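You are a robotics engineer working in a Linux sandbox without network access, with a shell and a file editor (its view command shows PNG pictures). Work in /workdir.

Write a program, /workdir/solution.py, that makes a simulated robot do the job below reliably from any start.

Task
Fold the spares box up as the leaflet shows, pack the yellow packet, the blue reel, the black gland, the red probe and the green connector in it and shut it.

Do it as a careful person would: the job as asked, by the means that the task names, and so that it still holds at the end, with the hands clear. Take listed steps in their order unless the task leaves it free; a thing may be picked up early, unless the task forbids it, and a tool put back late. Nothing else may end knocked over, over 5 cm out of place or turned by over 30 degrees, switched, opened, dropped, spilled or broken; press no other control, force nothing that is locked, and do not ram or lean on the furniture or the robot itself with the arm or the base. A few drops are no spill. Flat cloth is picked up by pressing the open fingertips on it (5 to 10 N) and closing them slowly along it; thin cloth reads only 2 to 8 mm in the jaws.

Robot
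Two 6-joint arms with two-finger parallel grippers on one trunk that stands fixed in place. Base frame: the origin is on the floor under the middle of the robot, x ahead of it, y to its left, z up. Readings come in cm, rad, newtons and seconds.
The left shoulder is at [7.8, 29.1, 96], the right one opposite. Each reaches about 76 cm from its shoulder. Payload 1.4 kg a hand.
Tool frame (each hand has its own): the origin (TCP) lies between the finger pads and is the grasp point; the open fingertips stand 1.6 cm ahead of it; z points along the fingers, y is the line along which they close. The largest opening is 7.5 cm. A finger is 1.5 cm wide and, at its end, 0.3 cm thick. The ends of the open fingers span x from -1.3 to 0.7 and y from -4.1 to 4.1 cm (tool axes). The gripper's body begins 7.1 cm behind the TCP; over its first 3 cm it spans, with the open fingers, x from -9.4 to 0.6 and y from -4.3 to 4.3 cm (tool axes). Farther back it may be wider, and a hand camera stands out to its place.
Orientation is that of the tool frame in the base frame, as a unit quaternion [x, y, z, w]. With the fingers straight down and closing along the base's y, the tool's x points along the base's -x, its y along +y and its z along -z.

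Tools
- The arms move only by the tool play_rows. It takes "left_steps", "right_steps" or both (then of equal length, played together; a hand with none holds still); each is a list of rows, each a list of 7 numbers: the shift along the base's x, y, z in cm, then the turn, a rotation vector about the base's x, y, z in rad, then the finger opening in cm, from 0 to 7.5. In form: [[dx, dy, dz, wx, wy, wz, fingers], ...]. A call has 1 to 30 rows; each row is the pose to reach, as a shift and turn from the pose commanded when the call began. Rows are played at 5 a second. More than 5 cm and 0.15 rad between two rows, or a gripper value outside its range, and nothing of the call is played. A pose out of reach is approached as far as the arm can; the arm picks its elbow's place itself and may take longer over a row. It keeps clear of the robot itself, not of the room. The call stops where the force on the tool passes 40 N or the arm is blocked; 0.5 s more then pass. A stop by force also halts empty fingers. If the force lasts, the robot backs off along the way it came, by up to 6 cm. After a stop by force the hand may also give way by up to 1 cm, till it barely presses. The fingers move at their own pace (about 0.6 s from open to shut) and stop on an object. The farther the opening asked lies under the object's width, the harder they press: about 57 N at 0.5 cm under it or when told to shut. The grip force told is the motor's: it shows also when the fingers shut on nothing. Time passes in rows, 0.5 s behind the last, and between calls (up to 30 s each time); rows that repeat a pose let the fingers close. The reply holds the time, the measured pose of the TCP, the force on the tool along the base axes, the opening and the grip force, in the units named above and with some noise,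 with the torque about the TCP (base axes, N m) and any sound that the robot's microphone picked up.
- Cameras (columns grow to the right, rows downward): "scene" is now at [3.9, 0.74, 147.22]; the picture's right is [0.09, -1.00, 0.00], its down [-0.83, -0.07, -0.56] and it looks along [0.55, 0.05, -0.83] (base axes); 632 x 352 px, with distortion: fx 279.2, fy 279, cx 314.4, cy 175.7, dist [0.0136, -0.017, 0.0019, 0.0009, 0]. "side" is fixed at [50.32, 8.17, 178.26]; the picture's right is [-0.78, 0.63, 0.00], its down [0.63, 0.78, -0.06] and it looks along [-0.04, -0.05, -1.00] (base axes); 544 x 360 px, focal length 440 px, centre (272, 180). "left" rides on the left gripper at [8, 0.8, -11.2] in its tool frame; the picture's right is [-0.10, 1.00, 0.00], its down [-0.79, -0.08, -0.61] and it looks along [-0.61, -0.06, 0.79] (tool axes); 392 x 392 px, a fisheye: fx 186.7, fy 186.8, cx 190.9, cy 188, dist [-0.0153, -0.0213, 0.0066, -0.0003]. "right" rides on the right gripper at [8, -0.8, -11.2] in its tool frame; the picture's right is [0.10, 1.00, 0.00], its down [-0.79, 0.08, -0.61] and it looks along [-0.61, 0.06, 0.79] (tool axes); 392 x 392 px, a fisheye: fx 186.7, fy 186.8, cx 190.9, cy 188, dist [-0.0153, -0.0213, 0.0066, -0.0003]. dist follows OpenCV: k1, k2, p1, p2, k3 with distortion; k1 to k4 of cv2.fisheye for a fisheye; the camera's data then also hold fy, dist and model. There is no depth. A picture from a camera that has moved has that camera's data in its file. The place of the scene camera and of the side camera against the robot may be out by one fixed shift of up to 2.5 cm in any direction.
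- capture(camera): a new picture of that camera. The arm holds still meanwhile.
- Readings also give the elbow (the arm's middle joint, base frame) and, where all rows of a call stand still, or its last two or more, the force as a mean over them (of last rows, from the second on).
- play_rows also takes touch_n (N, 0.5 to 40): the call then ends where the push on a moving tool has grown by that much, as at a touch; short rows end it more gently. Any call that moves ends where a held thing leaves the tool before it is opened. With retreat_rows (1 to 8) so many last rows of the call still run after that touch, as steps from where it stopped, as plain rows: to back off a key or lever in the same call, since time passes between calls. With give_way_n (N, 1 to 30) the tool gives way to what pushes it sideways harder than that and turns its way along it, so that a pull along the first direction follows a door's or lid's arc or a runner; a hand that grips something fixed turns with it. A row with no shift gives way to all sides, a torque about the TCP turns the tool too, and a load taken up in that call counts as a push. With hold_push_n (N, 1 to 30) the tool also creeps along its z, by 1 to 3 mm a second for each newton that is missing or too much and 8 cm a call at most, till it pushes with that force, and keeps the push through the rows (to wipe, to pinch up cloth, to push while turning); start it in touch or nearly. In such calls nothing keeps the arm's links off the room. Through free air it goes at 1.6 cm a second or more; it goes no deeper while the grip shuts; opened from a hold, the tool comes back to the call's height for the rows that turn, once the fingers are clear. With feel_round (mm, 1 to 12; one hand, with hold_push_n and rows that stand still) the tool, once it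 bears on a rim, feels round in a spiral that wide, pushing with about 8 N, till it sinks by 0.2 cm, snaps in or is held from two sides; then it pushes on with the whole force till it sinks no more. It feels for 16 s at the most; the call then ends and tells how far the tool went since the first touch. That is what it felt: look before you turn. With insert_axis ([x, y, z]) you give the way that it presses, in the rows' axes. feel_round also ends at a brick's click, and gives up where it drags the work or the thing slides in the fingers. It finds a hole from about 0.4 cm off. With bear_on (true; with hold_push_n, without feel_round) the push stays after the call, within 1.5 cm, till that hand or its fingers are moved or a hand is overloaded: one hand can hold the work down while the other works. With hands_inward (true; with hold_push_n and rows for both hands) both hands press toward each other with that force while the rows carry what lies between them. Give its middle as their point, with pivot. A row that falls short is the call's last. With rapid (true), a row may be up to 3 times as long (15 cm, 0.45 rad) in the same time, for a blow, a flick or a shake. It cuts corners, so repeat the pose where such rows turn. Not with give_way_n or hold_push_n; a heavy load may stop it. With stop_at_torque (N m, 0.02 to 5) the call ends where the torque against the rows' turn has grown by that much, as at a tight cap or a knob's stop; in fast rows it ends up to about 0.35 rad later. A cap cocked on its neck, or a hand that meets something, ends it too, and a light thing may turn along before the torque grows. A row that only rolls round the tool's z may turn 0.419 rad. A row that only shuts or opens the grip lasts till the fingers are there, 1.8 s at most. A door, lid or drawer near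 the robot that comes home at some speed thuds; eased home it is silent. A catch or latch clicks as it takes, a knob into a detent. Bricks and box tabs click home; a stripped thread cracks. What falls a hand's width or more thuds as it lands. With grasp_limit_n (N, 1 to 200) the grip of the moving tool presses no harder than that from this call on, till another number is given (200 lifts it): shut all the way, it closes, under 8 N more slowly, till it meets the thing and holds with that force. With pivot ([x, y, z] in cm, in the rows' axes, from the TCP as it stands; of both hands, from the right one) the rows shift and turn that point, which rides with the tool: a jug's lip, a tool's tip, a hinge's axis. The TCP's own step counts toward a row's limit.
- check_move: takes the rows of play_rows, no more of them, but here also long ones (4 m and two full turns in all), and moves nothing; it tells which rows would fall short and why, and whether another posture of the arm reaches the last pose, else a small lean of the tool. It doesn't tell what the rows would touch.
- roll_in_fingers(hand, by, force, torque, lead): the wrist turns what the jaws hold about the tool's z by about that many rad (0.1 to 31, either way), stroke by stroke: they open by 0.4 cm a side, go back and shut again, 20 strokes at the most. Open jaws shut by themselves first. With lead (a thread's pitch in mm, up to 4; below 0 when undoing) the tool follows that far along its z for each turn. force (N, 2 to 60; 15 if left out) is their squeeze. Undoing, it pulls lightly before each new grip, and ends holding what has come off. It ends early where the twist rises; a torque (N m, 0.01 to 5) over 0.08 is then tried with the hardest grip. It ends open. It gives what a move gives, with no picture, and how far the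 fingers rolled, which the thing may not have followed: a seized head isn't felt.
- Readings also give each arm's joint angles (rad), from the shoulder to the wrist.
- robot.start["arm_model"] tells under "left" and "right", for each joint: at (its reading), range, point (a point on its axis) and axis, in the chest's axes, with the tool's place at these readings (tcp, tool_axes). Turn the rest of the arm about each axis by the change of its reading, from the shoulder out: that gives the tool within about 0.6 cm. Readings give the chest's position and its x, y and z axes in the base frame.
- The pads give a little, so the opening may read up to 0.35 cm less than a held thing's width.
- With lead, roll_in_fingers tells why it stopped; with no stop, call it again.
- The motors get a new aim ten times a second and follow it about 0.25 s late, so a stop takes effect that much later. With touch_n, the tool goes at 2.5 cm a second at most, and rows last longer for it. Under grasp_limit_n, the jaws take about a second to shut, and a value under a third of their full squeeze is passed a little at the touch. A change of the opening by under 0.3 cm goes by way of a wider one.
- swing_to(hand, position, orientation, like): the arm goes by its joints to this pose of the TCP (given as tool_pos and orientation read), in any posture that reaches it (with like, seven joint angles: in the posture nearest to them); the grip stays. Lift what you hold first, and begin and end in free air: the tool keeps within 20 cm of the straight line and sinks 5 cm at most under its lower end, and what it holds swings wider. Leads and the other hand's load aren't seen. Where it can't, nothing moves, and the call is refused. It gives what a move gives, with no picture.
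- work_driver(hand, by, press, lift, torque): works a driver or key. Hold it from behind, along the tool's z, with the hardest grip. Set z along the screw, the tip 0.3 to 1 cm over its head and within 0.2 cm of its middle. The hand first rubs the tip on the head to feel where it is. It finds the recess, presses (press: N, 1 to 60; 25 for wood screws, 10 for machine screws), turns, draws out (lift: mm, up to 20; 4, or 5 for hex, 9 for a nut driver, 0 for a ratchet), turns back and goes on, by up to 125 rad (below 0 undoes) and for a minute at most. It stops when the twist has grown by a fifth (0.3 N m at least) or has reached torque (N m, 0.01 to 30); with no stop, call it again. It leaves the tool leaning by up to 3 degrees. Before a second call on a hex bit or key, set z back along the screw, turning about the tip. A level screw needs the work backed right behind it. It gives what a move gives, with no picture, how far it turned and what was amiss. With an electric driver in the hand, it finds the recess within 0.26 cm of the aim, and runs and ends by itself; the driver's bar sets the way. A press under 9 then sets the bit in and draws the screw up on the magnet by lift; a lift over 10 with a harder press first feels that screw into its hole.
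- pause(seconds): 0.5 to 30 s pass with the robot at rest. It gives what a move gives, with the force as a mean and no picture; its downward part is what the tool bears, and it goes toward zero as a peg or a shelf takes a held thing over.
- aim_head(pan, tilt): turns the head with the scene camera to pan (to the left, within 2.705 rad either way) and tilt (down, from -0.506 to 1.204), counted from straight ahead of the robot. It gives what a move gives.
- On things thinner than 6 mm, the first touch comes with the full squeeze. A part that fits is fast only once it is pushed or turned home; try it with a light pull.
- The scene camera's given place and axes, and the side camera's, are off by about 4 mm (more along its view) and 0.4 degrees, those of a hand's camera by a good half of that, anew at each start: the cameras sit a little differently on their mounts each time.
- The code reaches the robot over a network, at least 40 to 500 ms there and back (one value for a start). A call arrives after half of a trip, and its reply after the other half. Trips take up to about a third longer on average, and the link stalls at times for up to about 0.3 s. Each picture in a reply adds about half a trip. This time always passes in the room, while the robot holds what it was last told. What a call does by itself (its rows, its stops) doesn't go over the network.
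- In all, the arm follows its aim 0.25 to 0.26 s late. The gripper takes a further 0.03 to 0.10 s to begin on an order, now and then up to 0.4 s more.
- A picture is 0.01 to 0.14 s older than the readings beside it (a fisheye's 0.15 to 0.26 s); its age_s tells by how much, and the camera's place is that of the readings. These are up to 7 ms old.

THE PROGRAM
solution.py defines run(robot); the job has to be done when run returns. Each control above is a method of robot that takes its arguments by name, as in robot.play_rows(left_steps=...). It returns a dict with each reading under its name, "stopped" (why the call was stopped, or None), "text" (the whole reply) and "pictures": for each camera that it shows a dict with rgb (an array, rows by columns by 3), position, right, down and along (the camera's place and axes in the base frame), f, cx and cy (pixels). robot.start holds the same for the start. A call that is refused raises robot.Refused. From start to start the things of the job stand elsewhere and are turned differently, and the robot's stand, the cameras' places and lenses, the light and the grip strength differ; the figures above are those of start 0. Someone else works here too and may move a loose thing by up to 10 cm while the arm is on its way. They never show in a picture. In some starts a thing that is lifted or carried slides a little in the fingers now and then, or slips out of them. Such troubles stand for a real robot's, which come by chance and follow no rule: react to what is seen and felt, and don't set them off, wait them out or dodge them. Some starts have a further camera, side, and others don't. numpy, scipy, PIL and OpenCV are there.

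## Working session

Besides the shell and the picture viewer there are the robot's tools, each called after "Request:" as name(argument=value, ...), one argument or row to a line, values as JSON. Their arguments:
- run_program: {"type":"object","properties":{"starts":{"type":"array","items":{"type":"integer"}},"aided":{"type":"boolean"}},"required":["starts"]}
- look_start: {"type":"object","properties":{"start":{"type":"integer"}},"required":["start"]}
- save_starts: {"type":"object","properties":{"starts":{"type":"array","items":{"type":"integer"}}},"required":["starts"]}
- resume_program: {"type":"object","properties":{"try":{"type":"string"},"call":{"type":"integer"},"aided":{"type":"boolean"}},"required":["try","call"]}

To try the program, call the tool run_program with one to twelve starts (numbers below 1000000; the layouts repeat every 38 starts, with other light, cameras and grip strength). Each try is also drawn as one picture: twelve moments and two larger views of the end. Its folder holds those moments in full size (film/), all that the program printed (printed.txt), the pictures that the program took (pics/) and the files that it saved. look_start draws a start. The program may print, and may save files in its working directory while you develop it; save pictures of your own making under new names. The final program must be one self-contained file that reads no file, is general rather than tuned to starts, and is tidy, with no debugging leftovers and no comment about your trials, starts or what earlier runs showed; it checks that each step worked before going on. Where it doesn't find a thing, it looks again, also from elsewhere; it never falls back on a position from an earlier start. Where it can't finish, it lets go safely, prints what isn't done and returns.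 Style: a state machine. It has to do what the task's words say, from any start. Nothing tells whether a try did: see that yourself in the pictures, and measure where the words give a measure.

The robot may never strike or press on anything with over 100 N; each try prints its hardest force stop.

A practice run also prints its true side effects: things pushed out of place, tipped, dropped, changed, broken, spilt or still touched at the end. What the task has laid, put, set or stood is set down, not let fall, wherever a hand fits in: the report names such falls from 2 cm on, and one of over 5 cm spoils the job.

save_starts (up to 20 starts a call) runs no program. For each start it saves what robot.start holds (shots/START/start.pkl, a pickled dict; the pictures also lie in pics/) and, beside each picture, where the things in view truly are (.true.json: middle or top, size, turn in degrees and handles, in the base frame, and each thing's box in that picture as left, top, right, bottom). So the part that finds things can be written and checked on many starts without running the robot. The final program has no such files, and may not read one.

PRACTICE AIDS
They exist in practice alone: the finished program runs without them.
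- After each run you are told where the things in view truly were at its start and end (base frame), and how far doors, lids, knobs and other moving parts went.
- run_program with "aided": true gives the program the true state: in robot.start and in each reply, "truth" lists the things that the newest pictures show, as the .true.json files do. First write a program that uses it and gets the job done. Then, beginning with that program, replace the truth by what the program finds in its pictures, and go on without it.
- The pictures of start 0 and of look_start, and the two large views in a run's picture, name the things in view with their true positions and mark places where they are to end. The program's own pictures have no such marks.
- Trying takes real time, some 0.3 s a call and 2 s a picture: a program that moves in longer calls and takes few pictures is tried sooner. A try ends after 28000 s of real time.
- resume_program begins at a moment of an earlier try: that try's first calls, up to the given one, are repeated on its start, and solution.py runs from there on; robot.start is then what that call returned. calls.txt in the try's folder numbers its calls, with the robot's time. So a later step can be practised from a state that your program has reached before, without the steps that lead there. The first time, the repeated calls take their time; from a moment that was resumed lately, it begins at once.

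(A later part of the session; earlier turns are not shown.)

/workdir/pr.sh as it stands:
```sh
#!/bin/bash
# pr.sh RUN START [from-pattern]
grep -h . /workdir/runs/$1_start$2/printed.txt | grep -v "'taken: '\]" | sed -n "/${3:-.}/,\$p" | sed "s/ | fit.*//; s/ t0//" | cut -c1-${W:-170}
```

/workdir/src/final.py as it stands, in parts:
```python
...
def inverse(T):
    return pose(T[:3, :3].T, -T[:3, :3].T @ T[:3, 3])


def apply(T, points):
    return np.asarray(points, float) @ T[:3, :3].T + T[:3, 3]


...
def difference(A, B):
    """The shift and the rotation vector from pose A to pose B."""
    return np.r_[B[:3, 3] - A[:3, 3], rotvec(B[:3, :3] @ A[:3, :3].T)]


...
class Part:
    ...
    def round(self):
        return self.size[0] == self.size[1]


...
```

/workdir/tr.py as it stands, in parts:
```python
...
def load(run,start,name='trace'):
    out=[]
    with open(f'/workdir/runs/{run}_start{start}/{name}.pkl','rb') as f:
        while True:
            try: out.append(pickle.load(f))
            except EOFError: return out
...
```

```bash
cd /workdir && python3 - <<'E'
from tr import *
for st in (1,20):
    T=load('058',st); k=[i for i,r in enumerate(T) if 'lock_front' in r['who'] or 'roll_front' in r['who']]
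    print('start',st)
    for i in k[12:34]:
        r=T[i]; B=inverse(r['box'])
        for n,a in r['arms'].items():
            if a['goal'] is None: continue
            G,gap,push,at=a['goal']
            print('  ',r['n'],[w for w in r['who'] if 'front' in w][0],r['k'].get('grasp_limit_n'),'goal',apply(B@G,at),'is',apply(B@a['pose'],at),'rot',np.degrees(B[:3,:3]@difference(G,a['pose'])[3:]).round(0),'gap',a['gap'],a['ff'],'F',(B[:3,:3]@a['force']).round(0),(r['stop'] or '')[25:60])
E
W=150 ./pr.sh 058 20 lock_front | head -30
```

```text
start 1
   304 roll_front None goal [ 4. -9. 13.] is [ 3.92 -8.9  13.29] rot [-0.  0. -0.] gap 7.5 0.0 F [-1. -0.  1.] 
   305 roll_front 200 goal [ 4.   -4.72  1.62] is [ 4.57 -4.08  2.77] rot [ 3. -2.  1.] gap 5.01 56.1 F [ 6. -8.  9.] 
   306 lock_front 45 goal [ 4.   -6.05  1.15] is [ 4.53 -4.37  3.17] rot [ 6. -2.  1.] gap 5.01 56.0 F [ 5. -9. 12.] 
   307 lock_front 45 goal [ 4.   -6.05  1.15] is [ 4.29 -5.07  2.63] rot [ 2. -1.  1.] gap 5.01 56.0 F [ 3. -1.  9.] 
   308 lock_front 13 goal [ 4.   -6.05  1.15] is [ 4.26 -5.08  2.61] rot [ 2. -0.  1.] gap 5.09 15.1 F [ 4. -1.  9.] 
   309 lock_front 13 goal [ 4.   -6.25  0.9 ] is [ 4.42 -5.2   2.1 ] rot [ 2. -1.  0.] gap 5.08 13.7 F [ 4. -0. 26.] 
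   310 lock_front 13 goal [ 4.   -6.25  1.1 ] is [ 4.1  -5.56  1.95] rot [ 2. -0.  0.] gap 5.08 13.6 F [ 5. -1.  8.] 
   311 lock_front None goal [ 4.  -3.5  2. ] is [ 4.05 -3.43  1.96] rot [ 0. -0.  0.] gap 6.54 0.5 F [ 1. -0.  0.] 
   312 lock_front None goal [ 4.  -3.5  2. ] is [ 4.05 -3.43  1.96] rot [ 0. -0.  0.] gap 6.54 0.2 F [-1. -0.  0.] 
   313 lock_front None goal [ 4.  -3.5  2.5] is [ 4.05 -3.57  2.21] rot [ 0. -0.  0.] gap 6.54 0.4 F [ 0. -0. -1.] 
   314 lock_front None goal [ 4.  -3.5  9. ] is [ 3.88 -3.56  8.8 ] rot [ 0. -0.  0.] gap 6.54 0.0 F [ 0.  0. -1.] 
   326 roll_front None goal [ 4. -9. 13.] is [ 3.93 -9.04 12.9 ] rot [-0.  0. -0.] gap 7.47 0.0 F [-1.  0.  1.] 
   327 roll_front 200 goal [ 4.   -4.72  1.62] is [ 4.53 -4.68  3.37] rot [ 3. -2.  1.] gap 5.07 56.0 F [  9. -11.  17.] 
   328 lock_front 45 goal [ 4.   -6.05  1.15] is [ 4.45 -4.88  3.82] rot [ 5. -2.  1.] gap 5.09 56.2 F [ 9. -9. 18.] 
   329 lock_front 45 goal [ 4.   -6.05  1.15] is [ 4.4  -5.41  2.77] rot [ 3. -2.  1.] gap 5.09 55.7 F [ 4. -3. 13.] 
   330 lock_front 13 goal [ 4.   -6.05  1.15] is [ 4.38 -5.43  2.74] rot [ 2. -1.  1.] gap 5.16 15.6 F [ 4. -3. 10.] 
   332 lock_front None goal [-0.    4.5   0.28] is [-0.11  4.66  0.07] rot [ 1.  0. -0.] gap 0.0 24.9 F [-0.  1. 24.] 
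   332 lock_front 13 goal [ 4.   -6.25  0.9 ] is [ 4.29 -7.01  0.98] rot [-1. -1.  0.] gap 3.66 10.6 F [-2.  1.  1.] 
   333 lock_front 13 goal [ 4.   -6.25  0.9 ] is [ 4.68 -7.18  0.55] rot [-2. -2.  0.] gap 3.72 11.0 F [-0. -1. 20.] 
   334 lock_front 13 goal [ 4.   -6.25  1.1 ] is [ 4.69 -7.25  0.61] rot [-1. -2.  0.] gap 3.7 10.6 F [ 0. -1.  4.] 
   335 lock_front None goal [ 4.  -3.5  2. ] is [ 4.42 -4.24  1.29] rot [-1. -1.  0.] gap 6.5 0.0 F [-1.  2. -2.] 
   336 lock_front None goal [ 4.  -3.5  2. ] is [ 4.41 -3.97  1.41] rot [-1. -1. -0.] gap 6.5 0.0 F [-1.  0. -1.] 
start 20
   328 roll_front None goal [ 4. -9. 13.] is [ 3.82 -9.01 13.13] rot [ 0.  0. -0.] gap 7.5 0.0 F [-1. -1.  2.] 
   329 roll_front 200 goal [ 4.   -4.72  1.62] is [ 4.66 -4.26  3.84] rot [ 4. -2.  1.] gap 5.02 50.6 F [ 12. -14.  22.] 
   330 lock_front 45 goal [ 4.   -6.05  1.15] is [ 4.64 -4.91  3.25] rot [ 4. -3.  2.] gap 5.09 44.2 F [1. 1. 0.] nd): the force on the tool passed i
   345 roll_front None goal [ 4. -9. 13.] is [ 3.9  -9.2  12.95] rot [-0.  0. -0.] gap 7.5 0.0 F [-0. -1.  1.] 
   346 roll_front 200 goal [ 4.   -4.72  1.62] is [ 4.53 -4.95  3.22] rot [ 2. -2.  1.] gap 5.11 50.7 F [ 10. -13.  16.] 
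   347 lock_front 45 goal [ 4.   -6.05  1.15] is [ 4.54 -5.85  2.33] rot [ 2. -2.  1.] gap 5.12 50.4 F [ 5. -4. 10.] 
   348 lock_front 45 goal [ 4.   -6.05  1.15] is [ 4.36 -6.54  2.34] rot [-1. -1.  1.] gap 5.12 52.1 F [ 4. -1. 12.] 
   349 lock_front 13 goal [ 4.   -6.05  1.15] is [ 4.36 -6.54  2.33] rot [-1. -1.  1.] gap 5.2 15.5 F [ 4. -2. 11.] 
   351 lock_front None goal [0.   4.5  0.28] is [0.13 4.63 0.14] rot [1. 0. 0.] gap 0.0 39.8 F [ 1. -1. 22.] 
   351 lock_front 13 goal [ 4.   -6.25  0.9 ] is [ 4.47 -7.72  0.7 ] rot [-3. -1.  1.] gap 3.84 12.2 F [-1. -0.  1.] 
   352 lock_front 13 goal [ 4.   -6.25  0.9 ] is [ 4.77 -7.66  0.42] rot [-3. -1.  0.] gap 3.84 13.0 F [-3. -1. 15.] 
   353 lock_front 13 goal [ 4.   -6.25  1.1 ] is [ 4.85 -7.78  0.5 ] rot [-3. -2.  1.] gap 3.81 11.6 F [ 1. -2.  1.] 
   354 lock_front None goal [ 4.  -3.5  2. ] is [ 3.79 -3.79  1.92] rot [-1.  1.  0.] gap 6.54 0.0 F [-0. -0.  0.] 
   355 lock_front None goal [ 4.  -3.5  2. ] is [ 3.79 -3.78  1.93] rot [-1.  1.  0.] gap 6.54 0.1 F [ 0. -1. -1.] 
   356 lock_front None goal [ 4.  -3.5  2.5] is [ 3.69 -3.49  2.48] rot [-1.  1. -0.] gap 6.54 0.3 F [ 0.  1. -1.] 
   357 lock_front None goal [ 4.  -3.5  9. ] is [ 3.38 -3.16  9.3 ] rot [ 0.  1. -0.] gap 6.54 0.1 F [-0.  1. -1.] 
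   371 roll_front None goal [ 4. -9. 13.] is [ 3.94 -9.02 13.26] rot [ 0.  0. -0.] gap 7.49 0.1 F [-0. -0.  0.] 
   372 roll_front 200 goal [ 4.   -4.72  1.62] is [ 4.26 -4.38  3.17] rot [ 1. -0.  0.] gap 2.71 7.8 F [ 3. -2. 14.] 
   373 lock_front 45 goal [ 4.   -6.05  1.15] is [ 4.22 -5.84  1.64] rot [ 2. -1.  2.] gap 1.0 40.8 F [ 3. -4.  4.] 
   374 lock_front 45 goal [ 4.   -6.05  1.15] is [ 4.12 -6.2   1.53] rot [-1. -0.  0.] gap 0.84 43.9 F [1. 0. 3.] 
   375 lock_front 13 goal [ 4.   -6.05  1.15] is [ 4.12 -6.2   1.52] rot [-1. -0.  0.] gap 0.87 15.9 F [1. 1. 2.] 
   376 lock_front 13 goal [ 4.   -6.25  0.9 ] is [ 4.05 -6.06  1.47] rot [-0.  0. -0.] gap 0.9 15.9 F [ 0. -0. 22.] 
lock_front
   ! 311 row 17 (row 17: meets the robot's body; short by 0.7 cm and 0.017 rad)"]
  look 733s FW=52 WT=33 IW=68 LS=86 LFE=89 LBE=94 RS=86 RFE=89 RBE=94 @39.3,0.3,179
roll_front
lock_front
   STOP 330 row 7 (left hand): the force on the tool passed its limit at 40 N (th [-0.6, -0.6, 0.4] [-0.7, 0.3, 0.6]
recover
  look 777s FW=52 WT=20 IW=68 LS=86 LFE=97 LBE=94 RS=86 RFE=93 RBE=94 @39.2,-0.5,180
roll_front
lock_front
   STOP 350 row 10 (left hand): the held thing left the tool; the commanded pose  [1.6, -1.3, 1.6] [-0.8, -0.1, -0.7]
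   ! 352 row 12 (row 12: meets the robot's body; short by 0.4 cm and 0.017 rad)"]
  look 842s FW=52 WT=31 IW=60 LS=80? LFE=96 LBE=94 RS=86 RFE=86 RBE=94 @39.3,-0.5,180
roll_front
lock_front
   ! 376 row 18 (row 18: meets the robot's body; short by 0.4 cm and 0.017 rad)"]
  look 901s FW=52 WT=23 IW=70 LS=86 LFE=89 LBE=94 RS=86 RFE=89 RBE=94 @39.4,-0.5,180
STUCK locking the front wall failed
END sim 901 real 697 cpu 24 
```

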